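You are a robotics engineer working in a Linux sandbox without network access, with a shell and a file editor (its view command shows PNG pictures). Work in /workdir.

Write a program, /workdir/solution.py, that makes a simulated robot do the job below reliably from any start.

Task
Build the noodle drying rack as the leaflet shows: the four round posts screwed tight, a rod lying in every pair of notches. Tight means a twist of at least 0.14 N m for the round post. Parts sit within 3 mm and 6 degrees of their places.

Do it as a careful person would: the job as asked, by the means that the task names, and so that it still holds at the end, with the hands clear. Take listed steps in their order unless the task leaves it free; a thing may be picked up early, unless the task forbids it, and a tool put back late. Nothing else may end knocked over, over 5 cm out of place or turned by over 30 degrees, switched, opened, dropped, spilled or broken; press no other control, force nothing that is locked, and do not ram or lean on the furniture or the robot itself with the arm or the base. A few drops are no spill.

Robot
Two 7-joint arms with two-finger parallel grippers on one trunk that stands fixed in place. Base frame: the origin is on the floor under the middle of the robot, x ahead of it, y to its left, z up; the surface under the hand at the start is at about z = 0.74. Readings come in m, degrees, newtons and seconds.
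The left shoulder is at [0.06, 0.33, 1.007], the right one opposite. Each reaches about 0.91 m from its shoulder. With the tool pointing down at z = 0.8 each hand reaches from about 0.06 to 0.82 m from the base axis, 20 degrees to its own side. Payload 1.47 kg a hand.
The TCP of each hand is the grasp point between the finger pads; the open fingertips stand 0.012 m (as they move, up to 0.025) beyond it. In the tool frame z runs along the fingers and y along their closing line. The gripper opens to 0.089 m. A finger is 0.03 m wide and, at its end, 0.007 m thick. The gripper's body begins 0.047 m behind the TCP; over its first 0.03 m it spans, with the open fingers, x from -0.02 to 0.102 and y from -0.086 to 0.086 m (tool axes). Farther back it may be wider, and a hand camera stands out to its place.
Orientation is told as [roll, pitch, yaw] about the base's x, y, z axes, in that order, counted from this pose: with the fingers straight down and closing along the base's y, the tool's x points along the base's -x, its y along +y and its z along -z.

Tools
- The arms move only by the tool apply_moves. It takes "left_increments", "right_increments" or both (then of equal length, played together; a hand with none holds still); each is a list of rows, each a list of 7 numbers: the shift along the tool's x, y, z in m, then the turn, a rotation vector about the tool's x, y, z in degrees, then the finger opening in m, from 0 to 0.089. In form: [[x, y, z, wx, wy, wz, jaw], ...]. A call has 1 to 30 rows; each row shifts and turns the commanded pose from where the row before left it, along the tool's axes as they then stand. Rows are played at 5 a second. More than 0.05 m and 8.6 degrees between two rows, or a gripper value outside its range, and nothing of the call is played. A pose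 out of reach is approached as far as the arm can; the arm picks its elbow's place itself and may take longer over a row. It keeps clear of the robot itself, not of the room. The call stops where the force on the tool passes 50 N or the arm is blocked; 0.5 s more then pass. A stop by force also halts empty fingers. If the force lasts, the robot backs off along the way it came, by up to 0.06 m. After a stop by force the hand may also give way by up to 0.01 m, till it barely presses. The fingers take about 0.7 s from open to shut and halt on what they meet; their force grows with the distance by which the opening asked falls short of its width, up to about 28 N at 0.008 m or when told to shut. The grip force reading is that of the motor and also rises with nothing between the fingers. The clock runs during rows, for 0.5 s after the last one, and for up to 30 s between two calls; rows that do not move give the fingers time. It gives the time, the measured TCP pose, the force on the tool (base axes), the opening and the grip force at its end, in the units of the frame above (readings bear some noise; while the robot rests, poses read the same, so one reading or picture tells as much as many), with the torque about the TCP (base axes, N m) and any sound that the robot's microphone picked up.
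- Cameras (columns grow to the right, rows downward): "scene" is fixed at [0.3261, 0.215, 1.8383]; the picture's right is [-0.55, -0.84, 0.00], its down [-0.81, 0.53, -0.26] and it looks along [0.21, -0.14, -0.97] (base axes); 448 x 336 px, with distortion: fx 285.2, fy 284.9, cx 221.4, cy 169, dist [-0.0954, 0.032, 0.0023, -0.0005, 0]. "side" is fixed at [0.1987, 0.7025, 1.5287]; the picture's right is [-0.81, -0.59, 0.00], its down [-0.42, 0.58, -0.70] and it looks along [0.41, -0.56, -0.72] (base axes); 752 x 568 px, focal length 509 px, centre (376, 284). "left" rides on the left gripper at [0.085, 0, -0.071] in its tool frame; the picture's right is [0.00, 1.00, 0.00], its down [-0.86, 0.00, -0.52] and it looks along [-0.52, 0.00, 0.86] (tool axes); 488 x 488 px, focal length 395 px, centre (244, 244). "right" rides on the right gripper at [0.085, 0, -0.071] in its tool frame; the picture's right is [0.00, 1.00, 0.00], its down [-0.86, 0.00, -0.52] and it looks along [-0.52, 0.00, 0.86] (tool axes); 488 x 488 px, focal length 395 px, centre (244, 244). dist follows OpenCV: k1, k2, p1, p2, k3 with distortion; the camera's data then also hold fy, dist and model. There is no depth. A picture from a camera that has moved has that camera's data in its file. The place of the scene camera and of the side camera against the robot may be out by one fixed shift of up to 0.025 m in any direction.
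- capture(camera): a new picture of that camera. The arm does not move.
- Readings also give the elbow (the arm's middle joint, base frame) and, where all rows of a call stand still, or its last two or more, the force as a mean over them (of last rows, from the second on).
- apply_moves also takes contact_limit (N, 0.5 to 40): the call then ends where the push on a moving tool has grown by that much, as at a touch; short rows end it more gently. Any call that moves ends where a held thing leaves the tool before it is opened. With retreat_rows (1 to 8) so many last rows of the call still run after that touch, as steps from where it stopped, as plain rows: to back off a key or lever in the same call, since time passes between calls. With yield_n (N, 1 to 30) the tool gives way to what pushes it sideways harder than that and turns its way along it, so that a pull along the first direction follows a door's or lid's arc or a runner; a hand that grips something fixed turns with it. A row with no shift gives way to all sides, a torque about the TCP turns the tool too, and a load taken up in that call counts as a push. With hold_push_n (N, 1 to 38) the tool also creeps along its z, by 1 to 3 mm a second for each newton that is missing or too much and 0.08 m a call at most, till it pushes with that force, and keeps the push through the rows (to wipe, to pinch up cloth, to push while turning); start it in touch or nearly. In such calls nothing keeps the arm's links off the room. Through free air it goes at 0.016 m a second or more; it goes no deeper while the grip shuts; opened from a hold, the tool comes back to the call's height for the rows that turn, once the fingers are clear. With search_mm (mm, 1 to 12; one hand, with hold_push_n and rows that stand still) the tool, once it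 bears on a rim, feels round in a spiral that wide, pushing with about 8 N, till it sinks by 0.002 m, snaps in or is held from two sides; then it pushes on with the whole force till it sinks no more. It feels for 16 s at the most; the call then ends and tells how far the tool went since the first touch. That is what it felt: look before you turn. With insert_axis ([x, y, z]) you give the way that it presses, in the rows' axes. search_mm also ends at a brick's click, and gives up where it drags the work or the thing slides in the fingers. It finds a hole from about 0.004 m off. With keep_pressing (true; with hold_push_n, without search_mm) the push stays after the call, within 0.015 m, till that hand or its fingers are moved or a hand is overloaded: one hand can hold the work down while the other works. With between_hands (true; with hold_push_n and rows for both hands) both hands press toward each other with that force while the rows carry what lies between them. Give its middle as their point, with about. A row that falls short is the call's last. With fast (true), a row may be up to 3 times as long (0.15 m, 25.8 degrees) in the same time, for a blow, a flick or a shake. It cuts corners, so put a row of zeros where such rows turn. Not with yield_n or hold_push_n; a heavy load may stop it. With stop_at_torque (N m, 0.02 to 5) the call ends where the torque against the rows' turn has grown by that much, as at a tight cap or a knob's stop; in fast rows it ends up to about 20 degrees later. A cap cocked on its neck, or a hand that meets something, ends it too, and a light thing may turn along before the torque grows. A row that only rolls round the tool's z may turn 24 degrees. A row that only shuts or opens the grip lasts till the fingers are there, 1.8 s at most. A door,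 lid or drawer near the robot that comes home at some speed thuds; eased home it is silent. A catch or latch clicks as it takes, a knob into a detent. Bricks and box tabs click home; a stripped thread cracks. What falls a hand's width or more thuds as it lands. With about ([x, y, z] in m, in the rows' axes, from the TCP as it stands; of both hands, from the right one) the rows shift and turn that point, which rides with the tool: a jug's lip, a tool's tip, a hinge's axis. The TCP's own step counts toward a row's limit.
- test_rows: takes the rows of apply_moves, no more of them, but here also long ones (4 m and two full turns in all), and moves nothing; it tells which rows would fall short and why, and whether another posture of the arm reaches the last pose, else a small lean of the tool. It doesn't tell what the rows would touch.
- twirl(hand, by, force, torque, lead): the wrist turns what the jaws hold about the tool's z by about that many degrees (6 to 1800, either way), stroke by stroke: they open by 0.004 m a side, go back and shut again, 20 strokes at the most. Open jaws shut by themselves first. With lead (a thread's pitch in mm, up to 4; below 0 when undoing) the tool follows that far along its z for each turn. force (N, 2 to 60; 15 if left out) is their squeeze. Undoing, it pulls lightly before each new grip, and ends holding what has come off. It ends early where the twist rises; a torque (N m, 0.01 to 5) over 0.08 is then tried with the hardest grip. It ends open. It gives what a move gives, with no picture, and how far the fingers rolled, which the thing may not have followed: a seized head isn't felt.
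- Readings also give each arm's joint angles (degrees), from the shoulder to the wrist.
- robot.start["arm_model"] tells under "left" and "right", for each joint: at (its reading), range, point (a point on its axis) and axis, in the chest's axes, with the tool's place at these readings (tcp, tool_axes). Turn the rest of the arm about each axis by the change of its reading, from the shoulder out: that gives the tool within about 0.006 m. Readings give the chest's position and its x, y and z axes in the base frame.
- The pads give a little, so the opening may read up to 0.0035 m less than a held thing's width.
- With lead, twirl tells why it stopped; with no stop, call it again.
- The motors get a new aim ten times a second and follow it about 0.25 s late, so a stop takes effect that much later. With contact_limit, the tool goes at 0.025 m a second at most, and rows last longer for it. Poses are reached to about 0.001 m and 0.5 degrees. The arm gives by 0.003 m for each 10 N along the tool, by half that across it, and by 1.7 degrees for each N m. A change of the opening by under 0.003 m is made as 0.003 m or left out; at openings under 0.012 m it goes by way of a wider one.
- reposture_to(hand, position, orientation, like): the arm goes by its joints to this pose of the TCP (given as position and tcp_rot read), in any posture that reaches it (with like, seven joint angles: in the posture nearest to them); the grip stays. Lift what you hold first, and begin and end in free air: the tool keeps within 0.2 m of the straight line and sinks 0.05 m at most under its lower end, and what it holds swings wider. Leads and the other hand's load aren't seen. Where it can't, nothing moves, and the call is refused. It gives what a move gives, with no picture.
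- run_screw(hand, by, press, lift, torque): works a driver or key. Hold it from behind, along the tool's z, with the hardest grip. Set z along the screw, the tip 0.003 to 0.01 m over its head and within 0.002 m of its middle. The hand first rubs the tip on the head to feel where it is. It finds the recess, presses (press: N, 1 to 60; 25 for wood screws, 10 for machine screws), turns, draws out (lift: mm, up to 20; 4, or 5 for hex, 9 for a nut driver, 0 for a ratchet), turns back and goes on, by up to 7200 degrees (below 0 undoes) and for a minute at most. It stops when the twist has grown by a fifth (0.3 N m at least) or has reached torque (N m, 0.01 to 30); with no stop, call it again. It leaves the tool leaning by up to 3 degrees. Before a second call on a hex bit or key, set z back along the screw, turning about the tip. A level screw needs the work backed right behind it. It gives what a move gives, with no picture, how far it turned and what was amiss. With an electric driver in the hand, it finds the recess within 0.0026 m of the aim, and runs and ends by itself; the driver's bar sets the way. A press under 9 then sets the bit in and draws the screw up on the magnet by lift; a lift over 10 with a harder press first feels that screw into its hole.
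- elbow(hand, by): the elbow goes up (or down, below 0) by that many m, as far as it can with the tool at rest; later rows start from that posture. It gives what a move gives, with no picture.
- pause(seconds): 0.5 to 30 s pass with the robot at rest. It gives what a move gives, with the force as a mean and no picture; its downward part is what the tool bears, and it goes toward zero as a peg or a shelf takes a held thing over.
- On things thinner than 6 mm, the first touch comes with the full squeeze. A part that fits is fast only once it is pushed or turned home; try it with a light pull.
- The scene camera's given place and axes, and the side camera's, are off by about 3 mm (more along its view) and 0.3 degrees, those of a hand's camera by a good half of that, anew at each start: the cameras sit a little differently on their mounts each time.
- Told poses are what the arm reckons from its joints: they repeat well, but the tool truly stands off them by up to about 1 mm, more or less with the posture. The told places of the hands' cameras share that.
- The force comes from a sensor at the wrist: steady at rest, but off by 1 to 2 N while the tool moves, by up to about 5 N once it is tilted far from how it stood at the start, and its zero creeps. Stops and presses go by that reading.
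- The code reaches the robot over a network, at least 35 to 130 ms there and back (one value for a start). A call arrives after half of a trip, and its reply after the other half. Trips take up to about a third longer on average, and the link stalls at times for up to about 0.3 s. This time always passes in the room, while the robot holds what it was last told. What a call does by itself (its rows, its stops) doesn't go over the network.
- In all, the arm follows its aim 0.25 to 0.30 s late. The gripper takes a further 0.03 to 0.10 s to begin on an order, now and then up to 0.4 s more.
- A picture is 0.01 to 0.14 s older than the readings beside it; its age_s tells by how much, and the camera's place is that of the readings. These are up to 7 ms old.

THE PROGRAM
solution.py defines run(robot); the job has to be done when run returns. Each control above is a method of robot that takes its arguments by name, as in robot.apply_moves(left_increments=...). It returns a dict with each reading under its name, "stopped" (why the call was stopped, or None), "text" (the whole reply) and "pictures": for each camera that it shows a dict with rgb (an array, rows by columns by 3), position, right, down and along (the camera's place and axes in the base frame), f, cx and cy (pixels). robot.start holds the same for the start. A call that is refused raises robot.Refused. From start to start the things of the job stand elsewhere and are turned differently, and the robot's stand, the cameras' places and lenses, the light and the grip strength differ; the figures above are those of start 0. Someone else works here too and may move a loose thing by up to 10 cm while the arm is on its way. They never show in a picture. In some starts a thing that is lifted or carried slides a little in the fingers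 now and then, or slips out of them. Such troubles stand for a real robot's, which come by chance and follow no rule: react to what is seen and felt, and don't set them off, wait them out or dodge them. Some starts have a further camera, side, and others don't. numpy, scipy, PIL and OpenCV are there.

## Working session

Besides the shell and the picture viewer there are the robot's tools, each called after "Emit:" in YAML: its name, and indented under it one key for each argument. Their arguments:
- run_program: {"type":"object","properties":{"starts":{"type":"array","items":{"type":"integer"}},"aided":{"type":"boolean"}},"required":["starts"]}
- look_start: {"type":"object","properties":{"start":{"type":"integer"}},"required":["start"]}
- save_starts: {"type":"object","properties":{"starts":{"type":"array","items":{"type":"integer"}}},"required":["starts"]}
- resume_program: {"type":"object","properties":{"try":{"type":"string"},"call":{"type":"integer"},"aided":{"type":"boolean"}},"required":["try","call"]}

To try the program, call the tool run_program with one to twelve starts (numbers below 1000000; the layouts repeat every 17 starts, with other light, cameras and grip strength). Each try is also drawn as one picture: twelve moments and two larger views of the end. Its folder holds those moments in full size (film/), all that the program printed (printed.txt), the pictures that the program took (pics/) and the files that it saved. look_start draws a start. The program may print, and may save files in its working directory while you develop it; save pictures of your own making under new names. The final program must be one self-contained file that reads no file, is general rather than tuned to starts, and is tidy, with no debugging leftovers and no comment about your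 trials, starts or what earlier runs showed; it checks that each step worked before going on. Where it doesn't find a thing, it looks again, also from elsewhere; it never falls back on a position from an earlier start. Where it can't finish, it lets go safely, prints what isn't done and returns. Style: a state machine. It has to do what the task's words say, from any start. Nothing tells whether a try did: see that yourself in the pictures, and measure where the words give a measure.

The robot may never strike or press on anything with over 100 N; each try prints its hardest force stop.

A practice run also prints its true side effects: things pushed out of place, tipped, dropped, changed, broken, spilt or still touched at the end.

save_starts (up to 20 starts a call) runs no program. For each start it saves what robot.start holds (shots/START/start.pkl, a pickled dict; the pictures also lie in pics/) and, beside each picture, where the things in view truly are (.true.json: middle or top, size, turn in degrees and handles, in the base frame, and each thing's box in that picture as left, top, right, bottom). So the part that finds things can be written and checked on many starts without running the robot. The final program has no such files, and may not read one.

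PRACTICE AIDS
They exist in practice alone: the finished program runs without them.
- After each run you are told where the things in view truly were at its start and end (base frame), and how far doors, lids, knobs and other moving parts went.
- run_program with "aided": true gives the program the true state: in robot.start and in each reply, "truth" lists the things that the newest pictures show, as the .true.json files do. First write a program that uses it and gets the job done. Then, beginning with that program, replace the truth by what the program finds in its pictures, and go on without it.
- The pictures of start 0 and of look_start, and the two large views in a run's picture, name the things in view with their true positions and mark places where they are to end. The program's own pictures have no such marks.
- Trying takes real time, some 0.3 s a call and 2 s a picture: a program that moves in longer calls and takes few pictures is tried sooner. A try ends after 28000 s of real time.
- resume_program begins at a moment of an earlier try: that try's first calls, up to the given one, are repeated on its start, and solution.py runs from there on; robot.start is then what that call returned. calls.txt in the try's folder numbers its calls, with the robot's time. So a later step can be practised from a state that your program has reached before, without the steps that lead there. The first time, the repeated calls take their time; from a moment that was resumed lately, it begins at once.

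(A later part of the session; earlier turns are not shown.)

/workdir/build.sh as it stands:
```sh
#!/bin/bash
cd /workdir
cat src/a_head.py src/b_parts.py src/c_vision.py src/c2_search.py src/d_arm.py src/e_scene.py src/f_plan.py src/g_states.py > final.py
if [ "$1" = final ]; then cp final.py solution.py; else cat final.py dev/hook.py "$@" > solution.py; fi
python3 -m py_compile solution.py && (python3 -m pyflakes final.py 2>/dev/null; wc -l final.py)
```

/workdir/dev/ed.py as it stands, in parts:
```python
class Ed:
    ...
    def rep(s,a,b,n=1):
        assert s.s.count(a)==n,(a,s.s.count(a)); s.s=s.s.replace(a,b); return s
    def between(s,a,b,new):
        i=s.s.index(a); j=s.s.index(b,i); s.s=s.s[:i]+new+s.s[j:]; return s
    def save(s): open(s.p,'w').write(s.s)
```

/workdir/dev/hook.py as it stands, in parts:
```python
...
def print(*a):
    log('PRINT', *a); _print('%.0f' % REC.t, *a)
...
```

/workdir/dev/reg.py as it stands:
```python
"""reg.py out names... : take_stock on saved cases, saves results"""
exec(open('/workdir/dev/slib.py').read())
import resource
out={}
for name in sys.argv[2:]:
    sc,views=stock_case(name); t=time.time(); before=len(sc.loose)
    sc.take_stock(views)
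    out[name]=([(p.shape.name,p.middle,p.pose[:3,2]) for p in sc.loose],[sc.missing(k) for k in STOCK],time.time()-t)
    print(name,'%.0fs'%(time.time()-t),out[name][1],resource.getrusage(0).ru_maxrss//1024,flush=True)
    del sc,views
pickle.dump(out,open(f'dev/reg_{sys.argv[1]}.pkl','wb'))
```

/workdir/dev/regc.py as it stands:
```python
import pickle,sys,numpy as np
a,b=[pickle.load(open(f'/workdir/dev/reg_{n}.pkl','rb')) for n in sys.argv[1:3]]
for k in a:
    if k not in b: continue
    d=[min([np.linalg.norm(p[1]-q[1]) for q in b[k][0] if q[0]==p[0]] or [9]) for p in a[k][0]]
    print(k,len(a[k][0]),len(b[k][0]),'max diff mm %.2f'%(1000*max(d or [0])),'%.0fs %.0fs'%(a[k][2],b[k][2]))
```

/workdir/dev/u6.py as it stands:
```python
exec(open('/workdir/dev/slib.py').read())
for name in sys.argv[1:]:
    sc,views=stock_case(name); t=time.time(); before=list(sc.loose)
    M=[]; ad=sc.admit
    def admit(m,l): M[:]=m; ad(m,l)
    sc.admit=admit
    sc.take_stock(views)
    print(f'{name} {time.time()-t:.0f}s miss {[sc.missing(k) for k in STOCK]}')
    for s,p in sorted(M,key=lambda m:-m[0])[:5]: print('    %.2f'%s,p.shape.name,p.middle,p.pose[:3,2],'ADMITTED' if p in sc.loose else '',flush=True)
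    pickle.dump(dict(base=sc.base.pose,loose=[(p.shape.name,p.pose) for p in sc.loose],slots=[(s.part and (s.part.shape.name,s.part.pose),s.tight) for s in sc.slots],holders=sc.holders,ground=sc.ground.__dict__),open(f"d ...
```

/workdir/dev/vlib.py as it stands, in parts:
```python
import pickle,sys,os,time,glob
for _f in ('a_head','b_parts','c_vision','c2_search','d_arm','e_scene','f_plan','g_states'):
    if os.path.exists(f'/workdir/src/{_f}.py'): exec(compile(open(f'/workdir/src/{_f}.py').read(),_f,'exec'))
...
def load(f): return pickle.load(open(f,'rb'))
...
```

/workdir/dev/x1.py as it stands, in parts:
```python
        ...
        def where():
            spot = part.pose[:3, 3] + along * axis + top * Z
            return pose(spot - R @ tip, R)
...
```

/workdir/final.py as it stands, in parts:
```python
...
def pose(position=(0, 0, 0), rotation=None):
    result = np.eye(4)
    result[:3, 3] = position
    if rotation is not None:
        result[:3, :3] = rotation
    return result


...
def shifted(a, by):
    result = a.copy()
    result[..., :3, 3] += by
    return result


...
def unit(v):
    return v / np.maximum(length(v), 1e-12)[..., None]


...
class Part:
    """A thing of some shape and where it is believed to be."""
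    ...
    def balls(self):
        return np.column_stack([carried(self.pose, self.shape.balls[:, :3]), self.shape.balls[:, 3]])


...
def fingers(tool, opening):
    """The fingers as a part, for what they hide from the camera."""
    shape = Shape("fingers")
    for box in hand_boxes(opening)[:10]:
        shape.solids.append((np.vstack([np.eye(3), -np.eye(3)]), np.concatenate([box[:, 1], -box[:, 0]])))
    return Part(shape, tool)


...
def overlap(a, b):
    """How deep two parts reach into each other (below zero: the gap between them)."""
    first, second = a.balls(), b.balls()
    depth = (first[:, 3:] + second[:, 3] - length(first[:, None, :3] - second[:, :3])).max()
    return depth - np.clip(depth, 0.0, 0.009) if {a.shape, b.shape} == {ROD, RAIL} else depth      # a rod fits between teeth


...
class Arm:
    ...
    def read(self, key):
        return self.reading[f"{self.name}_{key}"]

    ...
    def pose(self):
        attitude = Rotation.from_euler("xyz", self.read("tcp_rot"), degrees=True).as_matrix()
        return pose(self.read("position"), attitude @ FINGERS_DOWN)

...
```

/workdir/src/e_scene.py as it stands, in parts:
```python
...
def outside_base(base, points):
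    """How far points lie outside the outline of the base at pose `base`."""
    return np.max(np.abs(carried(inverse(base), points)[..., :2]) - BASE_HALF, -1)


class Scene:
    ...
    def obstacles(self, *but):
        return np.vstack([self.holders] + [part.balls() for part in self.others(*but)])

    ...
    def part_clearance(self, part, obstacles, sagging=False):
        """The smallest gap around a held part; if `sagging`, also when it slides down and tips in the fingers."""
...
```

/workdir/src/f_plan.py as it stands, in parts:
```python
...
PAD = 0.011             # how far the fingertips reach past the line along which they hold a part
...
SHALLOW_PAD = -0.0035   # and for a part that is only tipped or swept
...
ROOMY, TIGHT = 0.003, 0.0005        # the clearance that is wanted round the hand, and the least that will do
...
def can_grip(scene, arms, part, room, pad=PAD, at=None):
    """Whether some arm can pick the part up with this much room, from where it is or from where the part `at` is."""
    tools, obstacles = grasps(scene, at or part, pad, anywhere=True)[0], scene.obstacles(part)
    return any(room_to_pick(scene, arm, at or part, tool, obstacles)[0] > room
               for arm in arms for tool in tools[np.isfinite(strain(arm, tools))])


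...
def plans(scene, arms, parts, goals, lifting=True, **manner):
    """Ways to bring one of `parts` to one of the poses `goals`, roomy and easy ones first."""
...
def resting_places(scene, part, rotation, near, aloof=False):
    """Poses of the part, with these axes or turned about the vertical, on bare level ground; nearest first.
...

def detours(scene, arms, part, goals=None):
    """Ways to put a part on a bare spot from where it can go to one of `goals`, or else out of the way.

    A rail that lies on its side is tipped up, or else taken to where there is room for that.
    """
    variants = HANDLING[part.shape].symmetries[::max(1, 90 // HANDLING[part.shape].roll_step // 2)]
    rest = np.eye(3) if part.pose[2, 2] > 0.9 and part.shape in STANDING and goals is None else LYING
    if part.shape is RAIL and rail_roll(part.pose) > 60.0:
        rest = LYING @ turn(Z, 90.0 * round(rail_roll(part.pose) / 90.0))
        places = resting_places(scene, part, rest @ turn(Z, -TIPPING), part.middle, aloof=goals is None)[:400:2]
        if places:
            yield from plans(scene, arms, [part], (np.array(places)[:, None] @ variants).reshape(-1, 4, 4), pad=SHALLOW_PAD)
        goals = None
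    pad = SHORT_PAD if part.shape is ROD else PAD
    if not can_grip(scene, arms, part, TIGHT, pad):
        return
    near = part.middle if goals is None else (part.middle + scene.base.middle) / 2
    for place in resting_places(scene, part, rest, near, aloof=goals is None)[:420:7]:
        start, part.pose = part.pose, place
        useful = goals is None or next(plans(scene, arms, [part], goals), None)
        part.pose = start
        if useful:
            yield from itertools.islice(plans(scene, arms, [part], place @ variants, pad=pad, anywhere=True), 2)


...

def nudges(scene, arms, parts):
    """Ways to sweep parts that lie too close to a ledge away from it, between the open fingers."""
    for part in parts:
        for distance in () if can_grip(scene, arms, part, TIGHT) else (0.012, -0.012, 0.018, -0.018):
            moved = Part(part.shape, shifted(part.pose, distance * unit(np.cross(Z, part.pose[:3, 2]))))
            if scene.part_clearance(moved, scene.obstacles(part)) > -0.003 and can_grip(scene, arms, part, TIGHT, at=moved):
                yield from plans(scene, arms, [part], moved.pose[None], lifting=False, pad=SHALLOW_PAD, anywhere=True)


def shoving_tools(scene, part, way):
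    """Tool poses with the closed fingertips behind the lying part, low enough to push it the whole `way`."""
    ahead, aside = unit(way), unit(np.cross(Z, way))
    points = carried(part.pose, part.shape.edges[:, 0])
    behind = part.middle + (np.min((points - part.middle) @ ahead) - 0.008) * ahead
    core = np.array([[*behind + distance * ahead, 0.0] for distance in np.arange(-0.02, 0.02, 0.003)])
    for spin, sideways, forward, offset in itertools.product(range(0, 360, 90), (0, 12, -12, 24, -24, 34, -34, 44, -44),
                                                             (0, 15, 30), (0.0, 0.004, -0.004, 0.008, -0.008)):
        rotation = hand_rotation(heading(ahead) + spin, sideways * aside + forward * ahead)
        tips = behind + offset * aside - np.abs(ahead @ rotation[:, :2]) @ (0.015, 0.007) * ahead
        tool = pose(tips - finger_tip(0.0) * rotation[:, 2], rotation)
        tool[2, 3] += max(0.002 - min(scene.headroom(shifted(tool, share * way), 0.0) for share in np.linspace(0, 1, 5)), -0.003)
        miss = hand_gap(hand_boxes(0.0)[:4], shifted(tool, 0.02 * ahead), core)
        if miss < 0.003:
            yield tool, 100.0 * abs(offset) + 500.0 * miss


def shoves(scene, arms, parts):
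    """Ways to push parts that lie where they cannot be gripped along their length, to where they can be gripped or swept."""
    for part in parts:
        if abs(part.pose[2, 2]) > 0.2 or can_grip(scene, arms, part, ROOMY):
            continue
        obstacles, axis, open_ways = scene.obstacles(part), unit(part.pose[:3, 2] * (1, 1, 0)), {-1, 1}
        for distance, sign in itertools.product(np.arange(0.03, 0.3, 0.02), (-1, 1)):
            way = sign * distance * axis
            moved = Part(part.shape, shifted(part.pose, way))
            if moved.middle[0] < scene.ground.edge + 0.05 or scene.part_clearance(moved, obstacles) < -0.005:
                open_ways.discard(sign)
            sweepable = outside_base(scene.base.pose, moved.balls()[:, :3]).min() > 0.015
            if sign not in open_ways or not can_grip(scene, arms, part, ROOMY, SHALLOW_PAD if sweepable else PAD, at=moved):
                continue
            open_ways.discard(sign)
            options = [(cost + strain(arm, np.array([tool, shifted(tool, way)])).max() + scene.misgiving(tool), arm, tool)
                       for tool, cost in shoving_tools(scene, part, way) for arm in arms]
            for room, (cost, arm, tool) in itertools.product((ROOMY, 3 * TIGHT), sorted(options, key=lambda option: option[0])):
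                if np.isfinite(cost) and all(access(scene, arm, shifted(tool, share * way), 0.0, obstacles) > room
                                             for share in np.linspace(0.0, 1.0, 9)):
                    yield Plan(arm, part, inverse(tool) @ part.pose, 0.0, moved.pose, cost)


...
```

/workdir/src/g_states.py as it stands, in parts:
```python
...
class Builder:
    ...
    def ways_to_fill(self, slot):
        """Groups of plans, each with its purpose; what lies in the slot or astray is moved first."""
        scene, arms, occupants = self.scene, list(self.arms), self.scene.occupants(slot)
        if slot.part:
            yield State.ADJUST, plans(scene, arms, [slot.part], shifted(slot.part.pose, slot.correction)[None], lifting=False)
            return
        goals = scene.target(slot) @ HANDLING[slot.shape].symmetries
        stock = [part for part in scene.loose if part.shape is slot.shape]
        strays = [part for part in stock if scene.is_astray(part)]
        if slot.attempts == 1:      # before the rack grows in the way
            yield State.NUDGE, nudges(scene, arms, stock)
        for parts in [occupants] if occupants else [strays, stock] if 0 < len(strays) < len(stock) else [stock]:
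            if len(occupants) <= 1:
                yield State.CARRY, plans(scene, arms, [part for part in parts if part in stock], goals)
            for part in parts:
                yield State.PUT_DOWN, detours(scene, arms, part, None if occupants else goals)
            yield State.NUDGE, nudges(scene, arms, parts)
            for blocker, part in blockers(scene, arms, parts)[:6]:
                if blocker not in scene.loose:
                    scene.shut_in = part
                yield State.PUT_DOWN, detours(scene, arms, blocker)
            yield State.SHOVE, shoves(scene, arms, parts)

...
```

```bash
cd /workdir; python - <<'E'
exec(open('dev/ed.py').read())
e=Ed('f_plan')
e.between('def nudges(','def shoving_tools(','''def sweeps(scene, arms, part, where):
    """The poses a little to the side of `where` at which the lying part could be gripped."""
    for distance in (0.012, -0.012, 0.018, -0.018):
        moved = Part(part.shape, shifted(where, distance * unit(np.cross(Z, where[:3, 2]))))
        if scene.part_clearance(moved, scene.obstacles(part)) > -0.003 and can_grip(scene, arms, part, TIGHT, at=moved):
            yield moved.pose


def nudges(scene, arms, parts):
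    """Ways to sweep parts that lie too close to a ledge or a neighbour away from it, between the open fingers."""
    for part in parts:
        if abs(part.pose[2, 2]) < 0.5 and not can_grip(scene, arms, part, TIGHT):
            for goal in sweeps(scene, arms, part, part.pose):
                yield from plans(scene, arms, [part], goal[None], lifting=False, pad=SHALLOW_PAD, anywhere=True)


''')
e.rep("""            sweepable = outside_base(scene.base.pose, moved.balls()[:, :3]).min() > 0.015
            if sign not in open_ways or not can_grip(scene, arms, part, ROOMY, SHALLOW_PAD if sweepable else PAD, at=moved):
                continue
""","""            if sign not in open_ways or not can_grip(scene, arms, part, TIGHT, SHALLOW_PAD, at=moved):
                continue
            if not can_grip(scene, arms, part, ROOMY, at=moved) and next(sweeps(scene, arms, part, moved.pose), None) is None:
                continue
""")
e.rep('''def detours(scene, arms, part, goals=None):
    """Ways to put a part on a bare spot from where it can go to one of `goals`, or else out of the way.
''','''def detours(scene, arms, part, goals=None, clear_of=None):
    """Ways to put a part on a bare spot from where it can go to one of `goals`, or else out of the way (of `clear_of`).
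''')
e.rep("""    for place in resting_places(scene, part, rest, near, aloof=goals is None)[:420:7]:
""","""    places = (place for place in resting_places(scene, part, rest, near, aloof=goals is None)
              if not clear_of or overlap(Part(part.shape, place), clear_of) < -0.09)
    for place in itertools.islice(places, 0, 420, 7):
""").save()
Ed('g_states').rep("detours(scene, arms, blocker)","detours(scene, arms, blocker, clear_of=part)").save()
E
grep -n "def nudges" -A12 src/f_plan.py | head -30; timeout 300 python dev/sim.py 027_start14_974 4;  F=$(cat /tmp/F | sed 's/,119,/,/; s/,179,/,/'); rm -f /tmp/mc3a.txt /tmp/mc3b.txt; (timeout 550 python dev/mc.py /tmp/mc3a.txt "[$F][::2]" - &  timeout 550 python dev/mc.py /tmp/mc3b.txt "[$F][1::2]" - ; wait); sort -n /tmp/mc3?.txt
```

```text
240:def nudges(scene, arms, parts):
241-    """Ways to sweep parts that lie too close to a ledge or a neighbour away from it, between the open fingers."""
242-    for part in parts:
243-        if abs(part.pose[2, 2]) < 0.5 and not can_grip(scene, arms, part, TIGHT):
244-            for goal in sweeps(scene, arms, part, part.pose):
245-                yield from plans(scene, arms, [part], goal[None], lifting=False, pad=SHALLOW_PAD, anywhere=True)
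246-
247-
248-def shoving_tools(scene, part, way):
249-    """Tool poses with the closed fingertips behind the lying part, low enough to push it the whole `way`."""
250-    ahead, aside = unit(way), unit(np.cross(Z, way))
251-    points = carried(part.pose, part.shape.edges[:, 0])
252-    behind = part.middle + (np.min((points - part.middle) @ ahead) - 0.008) * ahead
[('round post', [0.722, -0.122, 0.751], [0.99, 0.11, 0.02])] [0, 0, 0, 0]
step 5, round post at [-0.125, 0.085, 0.111] on the base: no way to get a part there
State.SURVEY 6s
7 OK   rail step 6 wall rel 0.005 -0.167 z 0.762 yaw 2 roll 180 SHO NUD PUT PUT PUT CAR 4s
8 FAIL round post step 5 wall rel 0.126 -0.016 z 0.751 yaw 90   13s
11 FAIL round post step 5 wall rel -0.035 -0.121 z 0.751 yaw 174   4s
27 OK   rail step 3 wall rel -0.010 -0.164 z 0.756 yaw -178 roll 90 SHO PUT CAR 4s
30 FAIL round post step 5 wall rel 0.149 -0.148 z 0.751 yaw 171   5s
31 FAIL rod step 4 wall rel 0.004 0.120 z 0.751 yaw 174   26s
36 FAIL round post step 5 free rel 0.092 -0.078 z 0.777 yaw -176   51s
40 OK   rail step 3 free rel 0.136 -0.059 z 0.780 yaw -31 roll 180 put NUD PUT PUT PUT CAR 32s
44 FAIL round post step 5 wall rel 0.107 -0.156 z 0.751 yaw -174   7s
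50 OK   rail step 6 wall rel 0.039 -0.132 z 0.751 yaw 171 roll 90 put SHO NUD PUT CAR 3s
57 OK   rail step 6 free rel 0.033 -0.164 z 0.774 yaw 11 roll 90 NUD PUT PUT CAR 2s
59 OK   rail step 6 wall rel 0.011 -0.130 z 0.751 yaw -177 roll 90 SHO NUD PUT CAR 3s
65 FAIL round post step 5 wall rel 0.144 -0.097 z 0.751 yaw -105   6s
67 FAIL round post step 5 wall rel 0.126 -0.026 z 0.751 yaw 92   5s
68 FAIL square post step 2 wall rel 0.124 0.009 z 0.751 yaw -90   2s
71 OK   round post step 5 free rel 0.118 -0.131 z 0.772 yaw 16  NUD PUT CAR 1s
75 FAIL round post step 5 free rel 0.161 -0.013 z 0.771 yaw -89   5s
85 FAIL round post step 5 wall rel -0.012 -0.130 z 0.751 yaw 165   1s
87 OK   square post step 2 wall rel 0.126 -0.072 z 0.751 yaw 92  SHO NUD CAR 1s
88 OK   round post step 5 wall rel 0.018 -0.164 z 0.758 yaw -180  SHO NUD PUT CAR 4s
90 OK   round post step 5 free rel 0.166 -0.111 z 0.751 yaw 45  NUD PUT CAR 2s
96 OK   rail step 6 wall rel -0.042 -0.177 z 0.761 yaw -175 roll 177 PUT PUT PUT CAR 2s
97 OK   rail step 3 wall rel -0.015 -0.164 z 0.756 yaw -178 roll 90 SHO PUT CAR 4s
110 FAIL rod step 7 wall rel 0.026 0.118 z 0.749 yaw -9   15s
116 FAIL round post step 5 wall rel 0.128 -0.158 z 0.751 yaw 5   13s
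124 OK   rail step 6 wall rel -0.013 -0.166 z 0.758 yaw -174 roll 90 SHO PUT PUT CAR 3s
135 FAIL square post step 2 wall rel 0.069 -0.147 z 0.751 yaw -15   0s
139 OK   round post step 5 wall rel -0.008 -0.127 z 0.751 yaw 3  SHO NUD PUT CAR 3s
146 OK   rail step 3 wall rel -0.015 -0.167 z 0.751 yaw 5 roll 90 SHO PUT PUT CAR 2s
155 FAIL round post step 5 wall rel 0.047 -0.147 z 0.751 yaw 165   1s
165 FAIL square post step 2 wall rel -0.089 -0.109 z 0.751 yaw 165   0s
170 FAIL rail step 6 wall rel 0.162 -0.039 z 0.751 yaw -99 roll 90 put 2s
175 FAIL square post step 2 free rel 0.172 -0.134 z 0.755 yaw 113   1s
185 FAIL round post step 5 wall rel 0.073 -0.149 z 0.751 yaw 165   1s
187 FAIL round post step 5 free rel 0.005 -0.144 z 0.777 yaw -152   40s
188 OK   round post step 5 on rods rel 0.034 -0.079 z 0.900 yaw 156  NUD PUT CAR 3s
195 FAIL round post step 5 wall rel 0.151 -0.079 z 0.751 yaw 75   8s
205 FAIL rod step 7 on rods rel 0.011 0.031 z 0.897 yaw -2   350s
214 FAIL round post step 5 free rel 0.112 -0.070 z 0.777 yaw 171  put 17s
215 FAIL rod step 4 wall rel 0.036 0.119 z 0.749 yaw 165   26s
224 FAIL square post step 2 free rel 0.139 -0.106 z 0.751 yaw 86   3s
225 FAIL rail step 6 free rel 0.098 -0.036 z 0.777 yaw 15 roll 90  7s
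227 OK   square post step 2 free rel 0.142 -0.184 z 0.759 yaw 171  put put PUT CAR 5s
228 FAIL rail step 6 free rel 0.011 -0.065 z 0.777 yaw 45 roll 90  27s
235 FAIL square post step 2 wall rel 0.036 -0.137 z 0.751 yaw -15   0s
236 FAIL rail step 6 wall rel 0.067 -0.166 z 0.751 yaw 5 roll 90  2s
237 OK   square post step 2 wall rel 0.129 -0.113 z 0.751 yaw -88  SHO NUD PUT CAR 2s
241 FAIL round post step 5 wall rel 0.163 -0.040 z 0.751 yaw 84   10s
250 OK   round post step 5 wall rel 0.050 -0.137 z 0.751 yaw 171  SHO NUD CAR 2s
259 OK   rail step 3 wall rel 0.098 -0.123 z 0.754 yaw 3 roll 180 SHO PUT PUT PUT CAR 3s
266 OK   round post step 5 wall rel 0.121 0.073 z 0.751 yaw 95  SHO NUD CAR 2s
277 FAIL square post step 2 wall rel 0.102 -0.162 z 0.751 yaw 2   2s
291 FAIL round post step 5 wall rel 0.160 -0.047 z 0.751 yaw -96   8s
295 FAIL round post step 5 free rel 0.124 -0.061 z 0.777 yaw 115   31s
299 OK   rail step 3 wall rel -0.035 -0.126 z 0.751 yaw 3 roll 90 SHO NUD PUT CAR 3s
```

```bash
cd /workdir; (timeout 570 python dev/p2.py 1 5 9 15 2 7 10 14 > /tmp/p2.txt 2>&1 & timeout 570 python dev/reg.py new $(cat dev/cases.txt) > /tmp/reg.txt 2>&1; wait); cat /tmp/p2.txt /tmp/reg.txt | cut -c1-400; python dev/regc.py old new
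```

```text
 NONE step 6, rail at [0.125, 0.0, 0.206] on the base [array([ 0.564, -0.541,  0.751])]
  detour ('right', array([ 0.696, -0.616,  0.746])) 0.34919190406799316
1  2:r22/22 2:r15/15 2:r15/15 2:r15/16 3:r15/15 3:r0/0 4:l0/0(0.15) 4:l0/0(0.18) 4:l0/0(0.22) 4:l0/0(0.25) 5:r30/30 5:r8/8 5:r8/8 5:r8/8 6:r22/22 7:l0/0(0.28) 7:l8/8(0.31) 7:l8/8(0.34) 7:l8/17(0.38)
 NONE step 6, rail at [0.125, 0.0, 0.206] on the base [array([ 0.569, -0.543,  0.752])]
  detour ('right', array([ 0.624, -0.616,  0.746])) 0.34960222244262695
5  2:r0/0 2:r0/0 2:r8/8 2:r0/1 3:r0/0 3:r0/0 4:l0/15(0.15) 4:l0/0(0.18) 4:l0/0(0.21) 4:l0/0(0.24) 5:r0/0 5:r0/0 5:r15/15 5:r0/0 6:r2/0 7:l0/15(0.28) 7:l0/15(0.31) 7:l0/0(0.34) 7:l0/0(0.41)
9  2:r15/15 2:r15/15 2:r15/15 2:r30/30 3:r0/0 3:r8/8 4:l8/7(0.20) 4:l0/0(0.23) 4:l0/0(0.26) 4:l0/0(0.29) 5:r8/8 5:r8/8 5:r8/8 5:r30/30 6:r0/0 6:r16/18 7:l8/17(0.33) 7:l8/8(0.36) 7:l8/8(0.39) 7:l8/8(0.42)
 nudge left [0.614 0.168 0.75 ] [-0.    -0.012  0.   ] [-0. -0.] [-0.075  -0.      0.0289] 1.6037449836730957
15  2:r8/7 2:r8/8 2:r8/8 2:r8/7 3:r1/0 3:r0/0 4:l0/0(0.23) 4:l0/0(0.16) 4:l0/0(0.26) 4:l0/0(0.29) 5:r1/1 5:r0/0 5:r15/15 5:r0/0 6:r1/0 6:r2/1 7:l0/0(0.33) 7:l0/0(0.36) 7:l0/0(0.39) 7:l0/0(0.42)
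2  2:r15/15 2:r15/15 2:r15/15 2:r22/22 3:r0/0 3:r15/15 4:l0/0(0.15) 4:l0/0(0.18) 4:l0/0(0.21) 4:l0/0(0.24) 5:r8/8 5:r8/8 5:r15/15 5:r30/30 6:r0/0 6:r30/30 7:l8/8(0.28) 7:l8/8(0.31) 7:l0/0(0.34) 7:l0/0(0.37)
7  2:r8/8 2:r8/8 2:r30/29 2:r8/7 3:r0/0 3:r8/8 4:l0/0(0.30) 4:l0/0(0.33) 4:l0/0(0.36) 4:l0/0(0.39) 5:r8/8 5:r0/0 5:r30/30 5:r8/8 6:r1/0 6:r15/15 7:l0/0(0.43) 7:l0/0(0.46) 7:l0/0(0.49) 7:l0/0(0.52)
10  2:r15/15 2:r15/15 2:r22/22 2:r15/15 3:r0/0 3:r8/8 4:l0/0(0.25) 4:l0/0(0.28) 4:l0/0(0.31) 4:l0/0(0.34) 5:r8/8 5:r8/8 5:r22/22 5:r8/8 6:r0/0 6:r15/15 7:l0/15(0.37) 7:l0/0(0.41) 7:l0/0(0.44) 7:l0/1(0.47)
14  2:r15/15 2:r15/15 2:r22/22 2:r15/15 3:r0/0 3:r8/8 4:l0/0(0.25) 4:l0/0(0.28) 4:l0/0(0.32) 4:l0/0(0.35) 5:r8/8 5:r8/8 5:r30/30 5:r8/8 6:r0/0 6:r15/15 7:l0/15(0.38) 7:l0/0(0.41) 7:l0/0(0.44) 7:l0/0(0.48)
022_start114_52 32s [0, 0, 0, 0] 284
022_start116_51 32s [0, 0, 0, 0] 287
022_start125_52 34s [0, 0, 0, 0] 290
022_start129_51 28s [0, 0, 0, 0] 290
024_start12_134 26s [0, 0, 0, 0] 330
024_start12_217 27s [0, 0, 0, 0] 331
024_start12_348 10s [0, 0, 0, 0] 331
024_start12_446 9s [0, 0, 0, 0] 331
024_start12_590 22s [0, 0, 0, 0] 362
024_start12_855 26s [0, 0, 0, 0] 362
024_start3_174 10s [0, 0, 0, 0] 362
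024_start3_241 9s [0, 0, 0, 0] 362
024_start3_367 19s [0, 0, 0, 0] 362
024_start3_473 24s [0, 0, 0, 0] 362
024_start3_611 8s [0, 0, 0, 0] 362
024_start3_848 23s [0, 0, 0, 0] 362
026_start0_219 7s [0, 0, 0, 0] 362
026_start0_323 89s [0, 0, 0, 0] 377
026_start0_433 99s [0, 0, 0, 0] 381
022_start114_52 20 20 max diff mm 0.02 33s 31s
022_start116_51 20 20 max diff mm 0.03 32s 30s
022_start125_52 20 20 max diff mm 0.05 34s 32s
022_start129_51 20 20 max diff mm 0.07 29s 29s
024_start12_134 19 19 max diff mm 0.03 11s 11s
024_start12_217 17 17 max diff mm 0.00 27s 27s
024_start12_348 16 16 max diff mm 0.01 10s 10s
024_start12_446 14 14 max diff mm 0.02 11s 10s
024_start12_590 10 10 max diff mm 0.08 22s 21s
024_start12_855 7 7 max diff mm 0.01 29s 25s
024_start3_174 16 16 max diff mm 0.01 11s 11s
024_start3_241 15 15 max diff mm 0.00 9s 9s
024_start3_367 12 12 max diff mm 0.00 24s 21s
024_start3_473 10 10 max diff mm 0.03 26s 26s
024_start3_611 9 9 max diff mm 0.00 8s 9s
024_start3_848 7 7 max diff mm 0.00 22s 20s
026_start0_219 15 15 max diff mm 0.01 9s 8s
026_start0_323 13 13 max diff mm 0.01 9s 7s
026_start0_433 11 11 max diff mm 0.13 119s 88s
026_start5_116 19 19 max diff mm 0.02 20s 26s
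026_start5_498 9 9 max diff mm 0.01 6s 8s
026_start5_665 7 7 max diff mm 0.01 6s 7s
```

```bash
cd /workdir; timeout 500 python dev/u6.py 026_start0_323 2>&1 | tail -8; grep -n "found \|PRINT" runs/026_start0/log.txt | awk '$1+0>400' | head -8 | cut -c1-170; python - <<'E'
import pickle,numpy as np
for n in ('old',):
    r=pickle.load(open(f'/workdir/dev/reg_{n}.pkl','rb'))['026_start0_323']
    for p in r[0]: print(p[0],p[1].round(4),p[2].round(2))
E
```

```text
026_start0_323 94s miss [0, 0, 0, 0]
    0.86 round post [ 0.5891 -0.3096  0.8118] [-0.0023  0.0024  1.    ] ADMITTED
    0.83 rod [0.5036 0.3762 0.7625] [ 1.     -0.0009 -0.0012] ADMITTED
    0.83 rod [0.5036 0.3442 0.7625] [ 1.     -0.0012 -0.0011] ADMITTED
    0.83 rod [0.5036 0.4402 0.7625] [ 1.     -0.0014  0.0001] ADMITTED
    0.82 rod [0.5037 0.4722 0.7624] [ 1.     -0.0009 -0.0001] ADMITTED
513: 281   619.8 PRINT DROP rod at [ 0.4304 -0.0677  0.991 ] edge 0.298
515: 282   620.8 PRINT stopped while trying to bring it over its place and look at both: dropped on purpose
518: 283   621.9 PRINT a rod slipped out of the fingers
593: 323   674.3       found rod [0.5495 0.0484 0.7514] axis [-0.091   0.9958 -0.0078] x [-0.0007  0.0078  1.    ] 0.60
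702: 390   812.0 PRINT step 4, rod at [0.0, 0.017, 0.117] on the base: not seated
718: 395   816.9 PRINT a rod is not where it was seen
800: 433   868.2 PRINT not found: {'rod': 1}
876: 470   946.1       found rod [0.547  0.0759 0.7539] axis [-0.0899  0.9959 -0.0109] x [-0.0009  0.0108  0.9999] 0.46
rail [ 0.4473 -0.3096  0.7598] [ 1.    0.   -0.01]
rail [ 0.4474 -0.3695  0.7598] [1. 0. 0.]
rod [0.5036 0.3762 0.7625] [ 1. -0. -0.]
rod [0.5036 0.3442 0.7625] [ 1. -0. -0.]
rod [0.5035 0.3122 0.7624] [ 1. -0.  0.]
rod [0.5036 0.4082 0.7626] [ 1. -0.  0.]
rod [0.5036 0.4402 0.7625] [ 1. -0.  0.]
rod [0.5037 0.4722 0.7624] [ 1. -0. -0.]
round post [ 0.5891 -0.3096  0.8118] [-0.  0.  1.]
round post [ 0.5891 -0.2494  0.8125] [-0.  0.  1.]
round post [ 0.589  -0.1894  0.8122] [-0.  0.  1.]
round post [ 0.5893 -0.3694  0.8121] [-0.  0.  1.]
rod [0.5495 0.0484 0.7514] [-0.09  1.   -0.01]
```

```bash
cd /workdir; ./build.sh; cp -r src dev/src_030; python -c "import ast;ast.parse(open('solution.py').read())"; ps aux | grep -c "dev/"
```

```text
2242 final.py
4
```

Emit:
run_program:
  starts: [135,136,137,138,139,140,141,142,143,144,145,146]

```text
start 135: the program ran to its end; ended at 865 s after 618 calls; force stops 0; side effects: none; picture: runs/030_start135/film.png
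truly, at the start (base frame, m): noodle rack base middle [0.671, -0.069, 0.753], turned -163.0 degrees; square post middle [0.793, -0.29, 0.817], turned -90.0 degrees; square post middle [0.793, -0.35, 0.817], turned -90.0 degrees; square post middle [0.793, -0.41, 0.817], turned -90.0 degrees; square post middle [0.793, -0.47, 0.817], turned -90.0 degrees; notched rail middle [0.598, -0.29, 0.76], turned -90.0 degrees; notched rail middle [0.555, -0.339, 0.76], turned 88.0 degrees; notched rail middle [0.598, -0.41, 0.76], turned -90.0 degrees; notched rail middle [0.589, -0.49, 0.76], turned 95.0 degrees; drying rod middle [0.646, 0.376, 0.762], turned 3.0 degrees; drying rod middle [0.648, 0.344, 0.762], turned 3.0 degrees; drying rod middle [0.649, 0.312, 0.762], turned 3.0 degrees; drying rod middle [0.651, 0.28, 0.762], turned 3.0 degrees; drying rod middle [0.652, 0.248, 0.762], turned 3.0 degrees; drying rod middle [0.654, 0.216, 0.762], turned 3.0 degrees; drying rod middle [0.656, 0.184, 0.762], turned 3.0 degrees
truly, at the end (base frame, m): noodle rack base middle [0.671, -0.069, 0.753], turned -163.0 degrees; square post middle [0.793, -0.29, 0.817], turned -90.0 degrees; square post middle [0.793, -0.35, 0.817], turned -90.0 degrees; square post middle [0.793, -0.41, 0.817], turned -90.0 degrees; square post middle [0.793, -0.47, 0.817], turned -90.0 degrees; notched rail middle [0.598, -0.29, 0.76], turned -90.0 degrees; notched rail middle [0.555, -0.339, 0.76], turned 88.0 degrees; notched rail middle [0.598, -0.41, 0.76], turned -90.0 degrees; notched rail middle [0.589, -0.49, 0.76], turned 95.0 degrees; drying rod middle [0.646, 0.376, 0.762], turned 3.0 degrees; drying rod middle [0.648, 0.344, 0.762], turned 3.0 degrees; drying rod middle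 [0.649, 0.312, 0.762], turned 3.0 degrees; drying rod middle [0.651, 0.28, 0.762], turned 3.0 degrees; drying rod middle [0.652, 0.248, 0.762], turned 3.0 degrees; drying rod middle [0.654, 0.216, 0.762], turned 3.0 degrees; drying rod middle [0.656, 0.184, 0.762], turned 3.0 degrees
ze 0
Traceback (most recent call last):
  File "solution.py", line 2312, in g
    r = f(self, *a)
  File "solution.py", line 1832, in survey
    if not scene.find_base(views()):
           ~~~~~~~~~~~~~~~^^^^^^^^^
  File "solution.py", line 1110, in find_base
    for guess in Survey(views).candidates(BASE, RESTS[BASE][0], TABLE, 6):
                 ~~~~~~~~~~~~~~~~~~~~~~~~^^^^^^^^^^^^^^^^^^^^^^^^^^^^^^^^
  File "solution.py", line 622, in candidates
    inside = spread_out(shape.balls[shape.balls[:, 3] > 0.005, :3], 9) @ rest.rotation.T
             ~~~~~~~~~~^^^^^^^^^^^^^^^^^^^^^^^^^^^^^^^^^^^^^^^^^^^^^^^
  File "solution.py", line 546, in spread_out
    return items[np.linspace(0, len(items) - 1, count).astype(int)]
           ~~~~~^^^^^^^^^^^^^^^^^^^^^^^^^^^^^^^^^^^^^^^^^^^^^^^^^^^
IndexError: index 0 is out of bounds for axis 0 with size 0

854 stopped while trying to look over the table and find the parts: index 0 is out of bounds for axis 0 with size 0
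865 not done: step 2, square post at [-0.125, -0.085, 0.0] on the base is missing
not done: step 2, square post at [-0.125, 0.085, 0.0] on the base is missing
not done: step 2, square post at [0.125, -0.085, 0.0] on the base is missing
not done: step 2, square post at [0.125, 0.085, 0.0] on the base is missing
not done: step 3, rail at [-0.125, 0.0, 0.095] on the base is missing
not done: step 3, rail at [0.125, 0.0, 0.095] on the base is missing
not done: step 4, rod at [0.0, -0.051, 0.117] on the base is missing
not done: step 4, rod at [0.0, -0.017, 0.117] on the base is missing
not done: step 4, rod at [0.0, 0.017, 0.117] on the base is missing
not done: step 4, rod at [0.0, 0.051, 0.117] on the base is missing
not done: step 5, round post at [-0.125, -0.085, 0.111] on the base is missing
not done: step 5, round post at [-0.125, 0.085, 0.111] on the base is missing
not done: step 5, round post at [0.125, -0.085, 0.111] on the base is missing
not done: step 5, round post at [0.125, 0.085, 0.111] on the base is missing
not done: step 6, rail at [-0.125, 0.0, 0.206] on the base is missing
not done: step 6, rail at [0.125, 0.0, 0.206] on the base is missing
not done: step 7, rod at [0.0, -0.051, 0.228] on the base is missing
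not done: step 7, rod at [0.0, -0.017, 0.228] on the base is missing
not done: step 7, rod at [0.0, 0.017, 0.228] on the base is missing
not done: step 7, rod at [0.0, 0.051, 0.228] on the base is missing
sim 865s real 534s cpu 29s calls 618 surveys 20 halts 20 shifts 0 twists []

start 136: the program ran to its end; ended at 866 s after 620 calls; force stops 0; side effects: none; picture: runs/030_start136/film.png
truly, at the start (base frame, m): noodle rack base middle [0.558, 0.048, 0.753], turned -99.0 degrees; square post middle [0.643, -0.19, 0.817], turned -90.0 degrees; square post middle [0.643, -0.25, 0.817], turned -90.0 degrees; square post middle [0.643, -0.31, 0.817], turned -90.0 degrees; square post middle [0.643, -0.37, 0.817], turned -90.0 degrees; notched rail middle [0.448, -0.19, 0.76], turned -90.0 degrees; notched rail middle [0.448, -0.25, 0.76], turned -90.0 degrees; notched rail middle [0.448, -0.31, 0.76], turned -90.0 degrees; notched rail middle [0.448, -0.37, 0.76], turned -90.0 degrees; drying rod middle [0.505, 0.472, 0.762], turned 0.0 degrees; drying rod middle [0.505, 0.44, 0.762], turned 0.0 degrees; drying rod middle [0.505, 0.408, 0.762], turned 0.0 degrees; drying rod middle [0.505, 0.376, 0.762], turned 0.0 degrees; drying rod middle [0.505, 0.344, 0.762], turned 0.0 degrees; drying rod middle [0.505, 0.312, 0.762], turned 0.0 degrees; drying rod middle [0.505, 0.28, 0.762], turned 0.0 degrees
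truly, at the end (base frame, m): noodle rack base middle [0.558, 0.048, 0.753], turned -99.0 degrees; square post middle [0.643, -0.19, 0.817], turned -90.0 degrees; square post middle [0.643, -0.25, 0.817], turned -90.0 degrees; square post middle [0.643, -0.31, 0.817], turned -90.0 degrees; square post middle [0.643, -0.37, 0.817], turned -90.0 degrees; notched rail middle [0.448, -0.19, 0.76], turned -90.0 degrees; notched rail middle [0.448, -0.25, 0.76], turned -90.0 degrees; notched rail middle [0.448, -0.31, 0.76], turned -90.0 degrees; notched rail middle [0.448, -0.37, 0.76], turned -90.0 degrees; drying rod middle [0.505, 0.472, 0.762], turned 0.0 degrees; drying rod middle [0.505, 0.44, 0.762], turned 0.0 degrees; drying rod middle [0.505, 0.408, 0.762], turned 0.0 degrees; drying rod middle [0.505, 0.376, 0.762], turned 0.0 degrees; drying rod middle [0.505, 0.344, 0.762], turned 0.0 degrees; drying rod middle [0.505, 0.312, 0.762], turned 0.0 degrees; drying rod middle [0.505, 0.28, 0.762], turned 0.0 degrees
ze 0
Traceback (most recent call last):
  File "solution.py", line 2312, in g
    r = f(self, *a)
  File "solution.py", line 1832, in survey
    if not scene.find_base(views()):
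           ~~~~~~~~~~~~~~~^^^^^^^^^
  File "solution.py", line 1110, in find_base
    for guess in Survey(views).candidates(BASE, RESTS[BASE][0], TABLE, 6):
                 ~~~~~~~~~~~~~~~~~~~~~~~~^^^^^^^^^^^^^^^^^^^^^^^^^^^^^^^^
  File "solution.py", line 622, in candidates
    inside = spread_out(shape.balls[shape.balls[:, 3] > 0.005, :3], 9) @ rest.rotation.T
             ~~~~~~~~~~^^^^^^^^^^^^^^^^^^^^^^^^^^^^^^^^^^^^^^^^^^^^^^^
  File "solution.py", line 546, in spread_out
    return items[np.linspace(0, len(items) - 1, count).astype(int)]
           ~~~~~^^^^^^^^^^^^^^^^^^^^^^^^^^^^^^^^^^^^^^^^^^^^^^^^^^^
IndexError: index 0 is out of bounds for axis 0 with size 0

856 stopped while trying to look over the table and find the parts: index 0 is out of bounds for axis 0 with size 0
866 not done: step 2, square post at [-0.125, -0.085, 0.0] on the base is missing
not done: step 2, square post at [-0.125, 0.085, 0.0] on the base is missing
not done: step 2, square post at [0.125, -0.085, 0.0] on the base is missing
not done: step 2, square post at [0.125, 0.085, 0.0] on the base is missing
not done: step 3, rail at [-0.125, 0.0, 0.095] on the base is missing
not done: step 3, rail at [0.125, 0.0, 0.095] on the base is missing
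not done: step 4, rod at [0.0, -0.051, 0.117] on the base is missing
not done: step 4, rod at [0.0, -0.017, 0.117] on the base is missing
not done: step 4, rod at [0.0, 0.017, 0.117] on the base is missing
not done: step 4, rod at [0.0, 0.051, 0.117] on the base is missing
not done: step 5, round post at [-0.125, -0.085, 0.111] on the base is missing
not done: step 5, round post at [-0.125, 0.085, 0.111] on the base is missing
not done: step 5, round post at [0.125, -0.085, 0.111] on the base is missing
not done: step 5, round post at [0.125, 0.085, 0.111] on the base is missing
not done: step 6, rail at [-0.125, 0.0, 0.206] on the base is missing
not done: step 6, rail at [0.125, 0.0, 0.206] on the base is missing
not done: step 7, rod at [0.0, -0.051, 0.228] on the base is missing
not done: step 7, rod at [0.0, -0.017, 0.228] on the base is missing
not done: step 7, rod at [0.0, 0.017, 0.228] on the base is missing
not done: step 7, rod at [0.0, 0.051, 0.228] on the base is missing
sim 866s real 536s cpu 30s calls 620 surveys 20 halts 20 shifts 0 twists []

start 137: the program ran to its end; ended at 886 s after 622 calls; force stops 0; side effects: none; picture: runs/030_start137/film.png
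truly, at the start (base frame, m): noodle rack base middle [0.656, -0.035, 0.753], turned 164.0 degrees; square post middle [0.793, -0.29, 0.817], turned -90.0 degrees; square post middle [0.793, -0.35, 0.817], turned -90.0 degrees; square post middle [0.793, -0.41, 0.817], turned -90.0 degrees; square post middle [0.793, -0.47, 0.817], turned -90.0 degrees; notched rail middle [0.598, -0.29, 0.76], turned -90.0 degrees; notched rail middle [0.584, -0.374, 0.76], turned 79.0 degrees; notched rail middle [0.563, -0.541, 0.751], turned 85.0 degrees; notched rail middle [0.598, -0.47, 0.76], turned -90.0 degrees; drying rod middle [0.663, 0.375, 0.762], turned 0.0 degrees; drying rod middle [0.663, 0.343, 0.762], turned 0.0 degrees; drying rod middle [0.663, 0.311, 0.762], turned 0.0 degrees; drying rod middle [0.663, 0.279, 0.762], turned 0.0 degrees; drying rod middle [0.663, 0.247, 0.762], turned 0.0 degrees; drying rod middle [0.663, 0.215, 0.762], turned 0.0 degrees; drying rod middle [0.663, 0.183, 0.762], turned 0.0 degrees
truly, at the end (base frame, m): noodle rack base middle [0.656, -0.035, 0.753], turned 164.0 degrees; square post middle [0.793, -0.29, 0.817], turned -90.0 degrees; square post middle [0.793, -0.35, 0.817], turned -90.0 degrees; square post middle [0.793, -0.41, 0.817], turned -90.0 degrees; square post middle [0.793, -0.47, 0.817], turned -90.0 degrees; notched rail middle [0.598, -0.29, 0.76], turned -90.0 degrees; notched rail middle [0.584, -0.374, 0.76], turned 79.0 degrees; notched rail middle [0.563, -0.541, 0.751], turned 85.0 degrees; notched rail middle [0.598, -0.47, 0.76], turned -90.0 degrees; drying rod middle [0.663, 0.375, 0.762], turned 0.0 degrees; drying rod middle [0.663, 0.343, 0.762], turned 0.0 degrees; drying rod middle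 [0.663, 0.311, 0.762], turned 0.0 degrees; drying rod middle [0.663, 0.279, 0.762], turned 0.0 degrees; drying rod middle [0.663, 0.247, 0.762], turned 0.0 degrees; drying rod middle [0.663, 0.215, 0.762], turned 0.0 degrees; drying rod middle [0.663, 0.183, 0.762], turned 0.0 degrees
ze 0
Traceback (most recent call last):
  File "solution.py", line 2312, in g
    r = f(self, *a)
  File "solution.py", line 1832, in survey
    if not scene.find_base(views()):
           ~~~~~~~~~~~~~~~^^^^^^^^^
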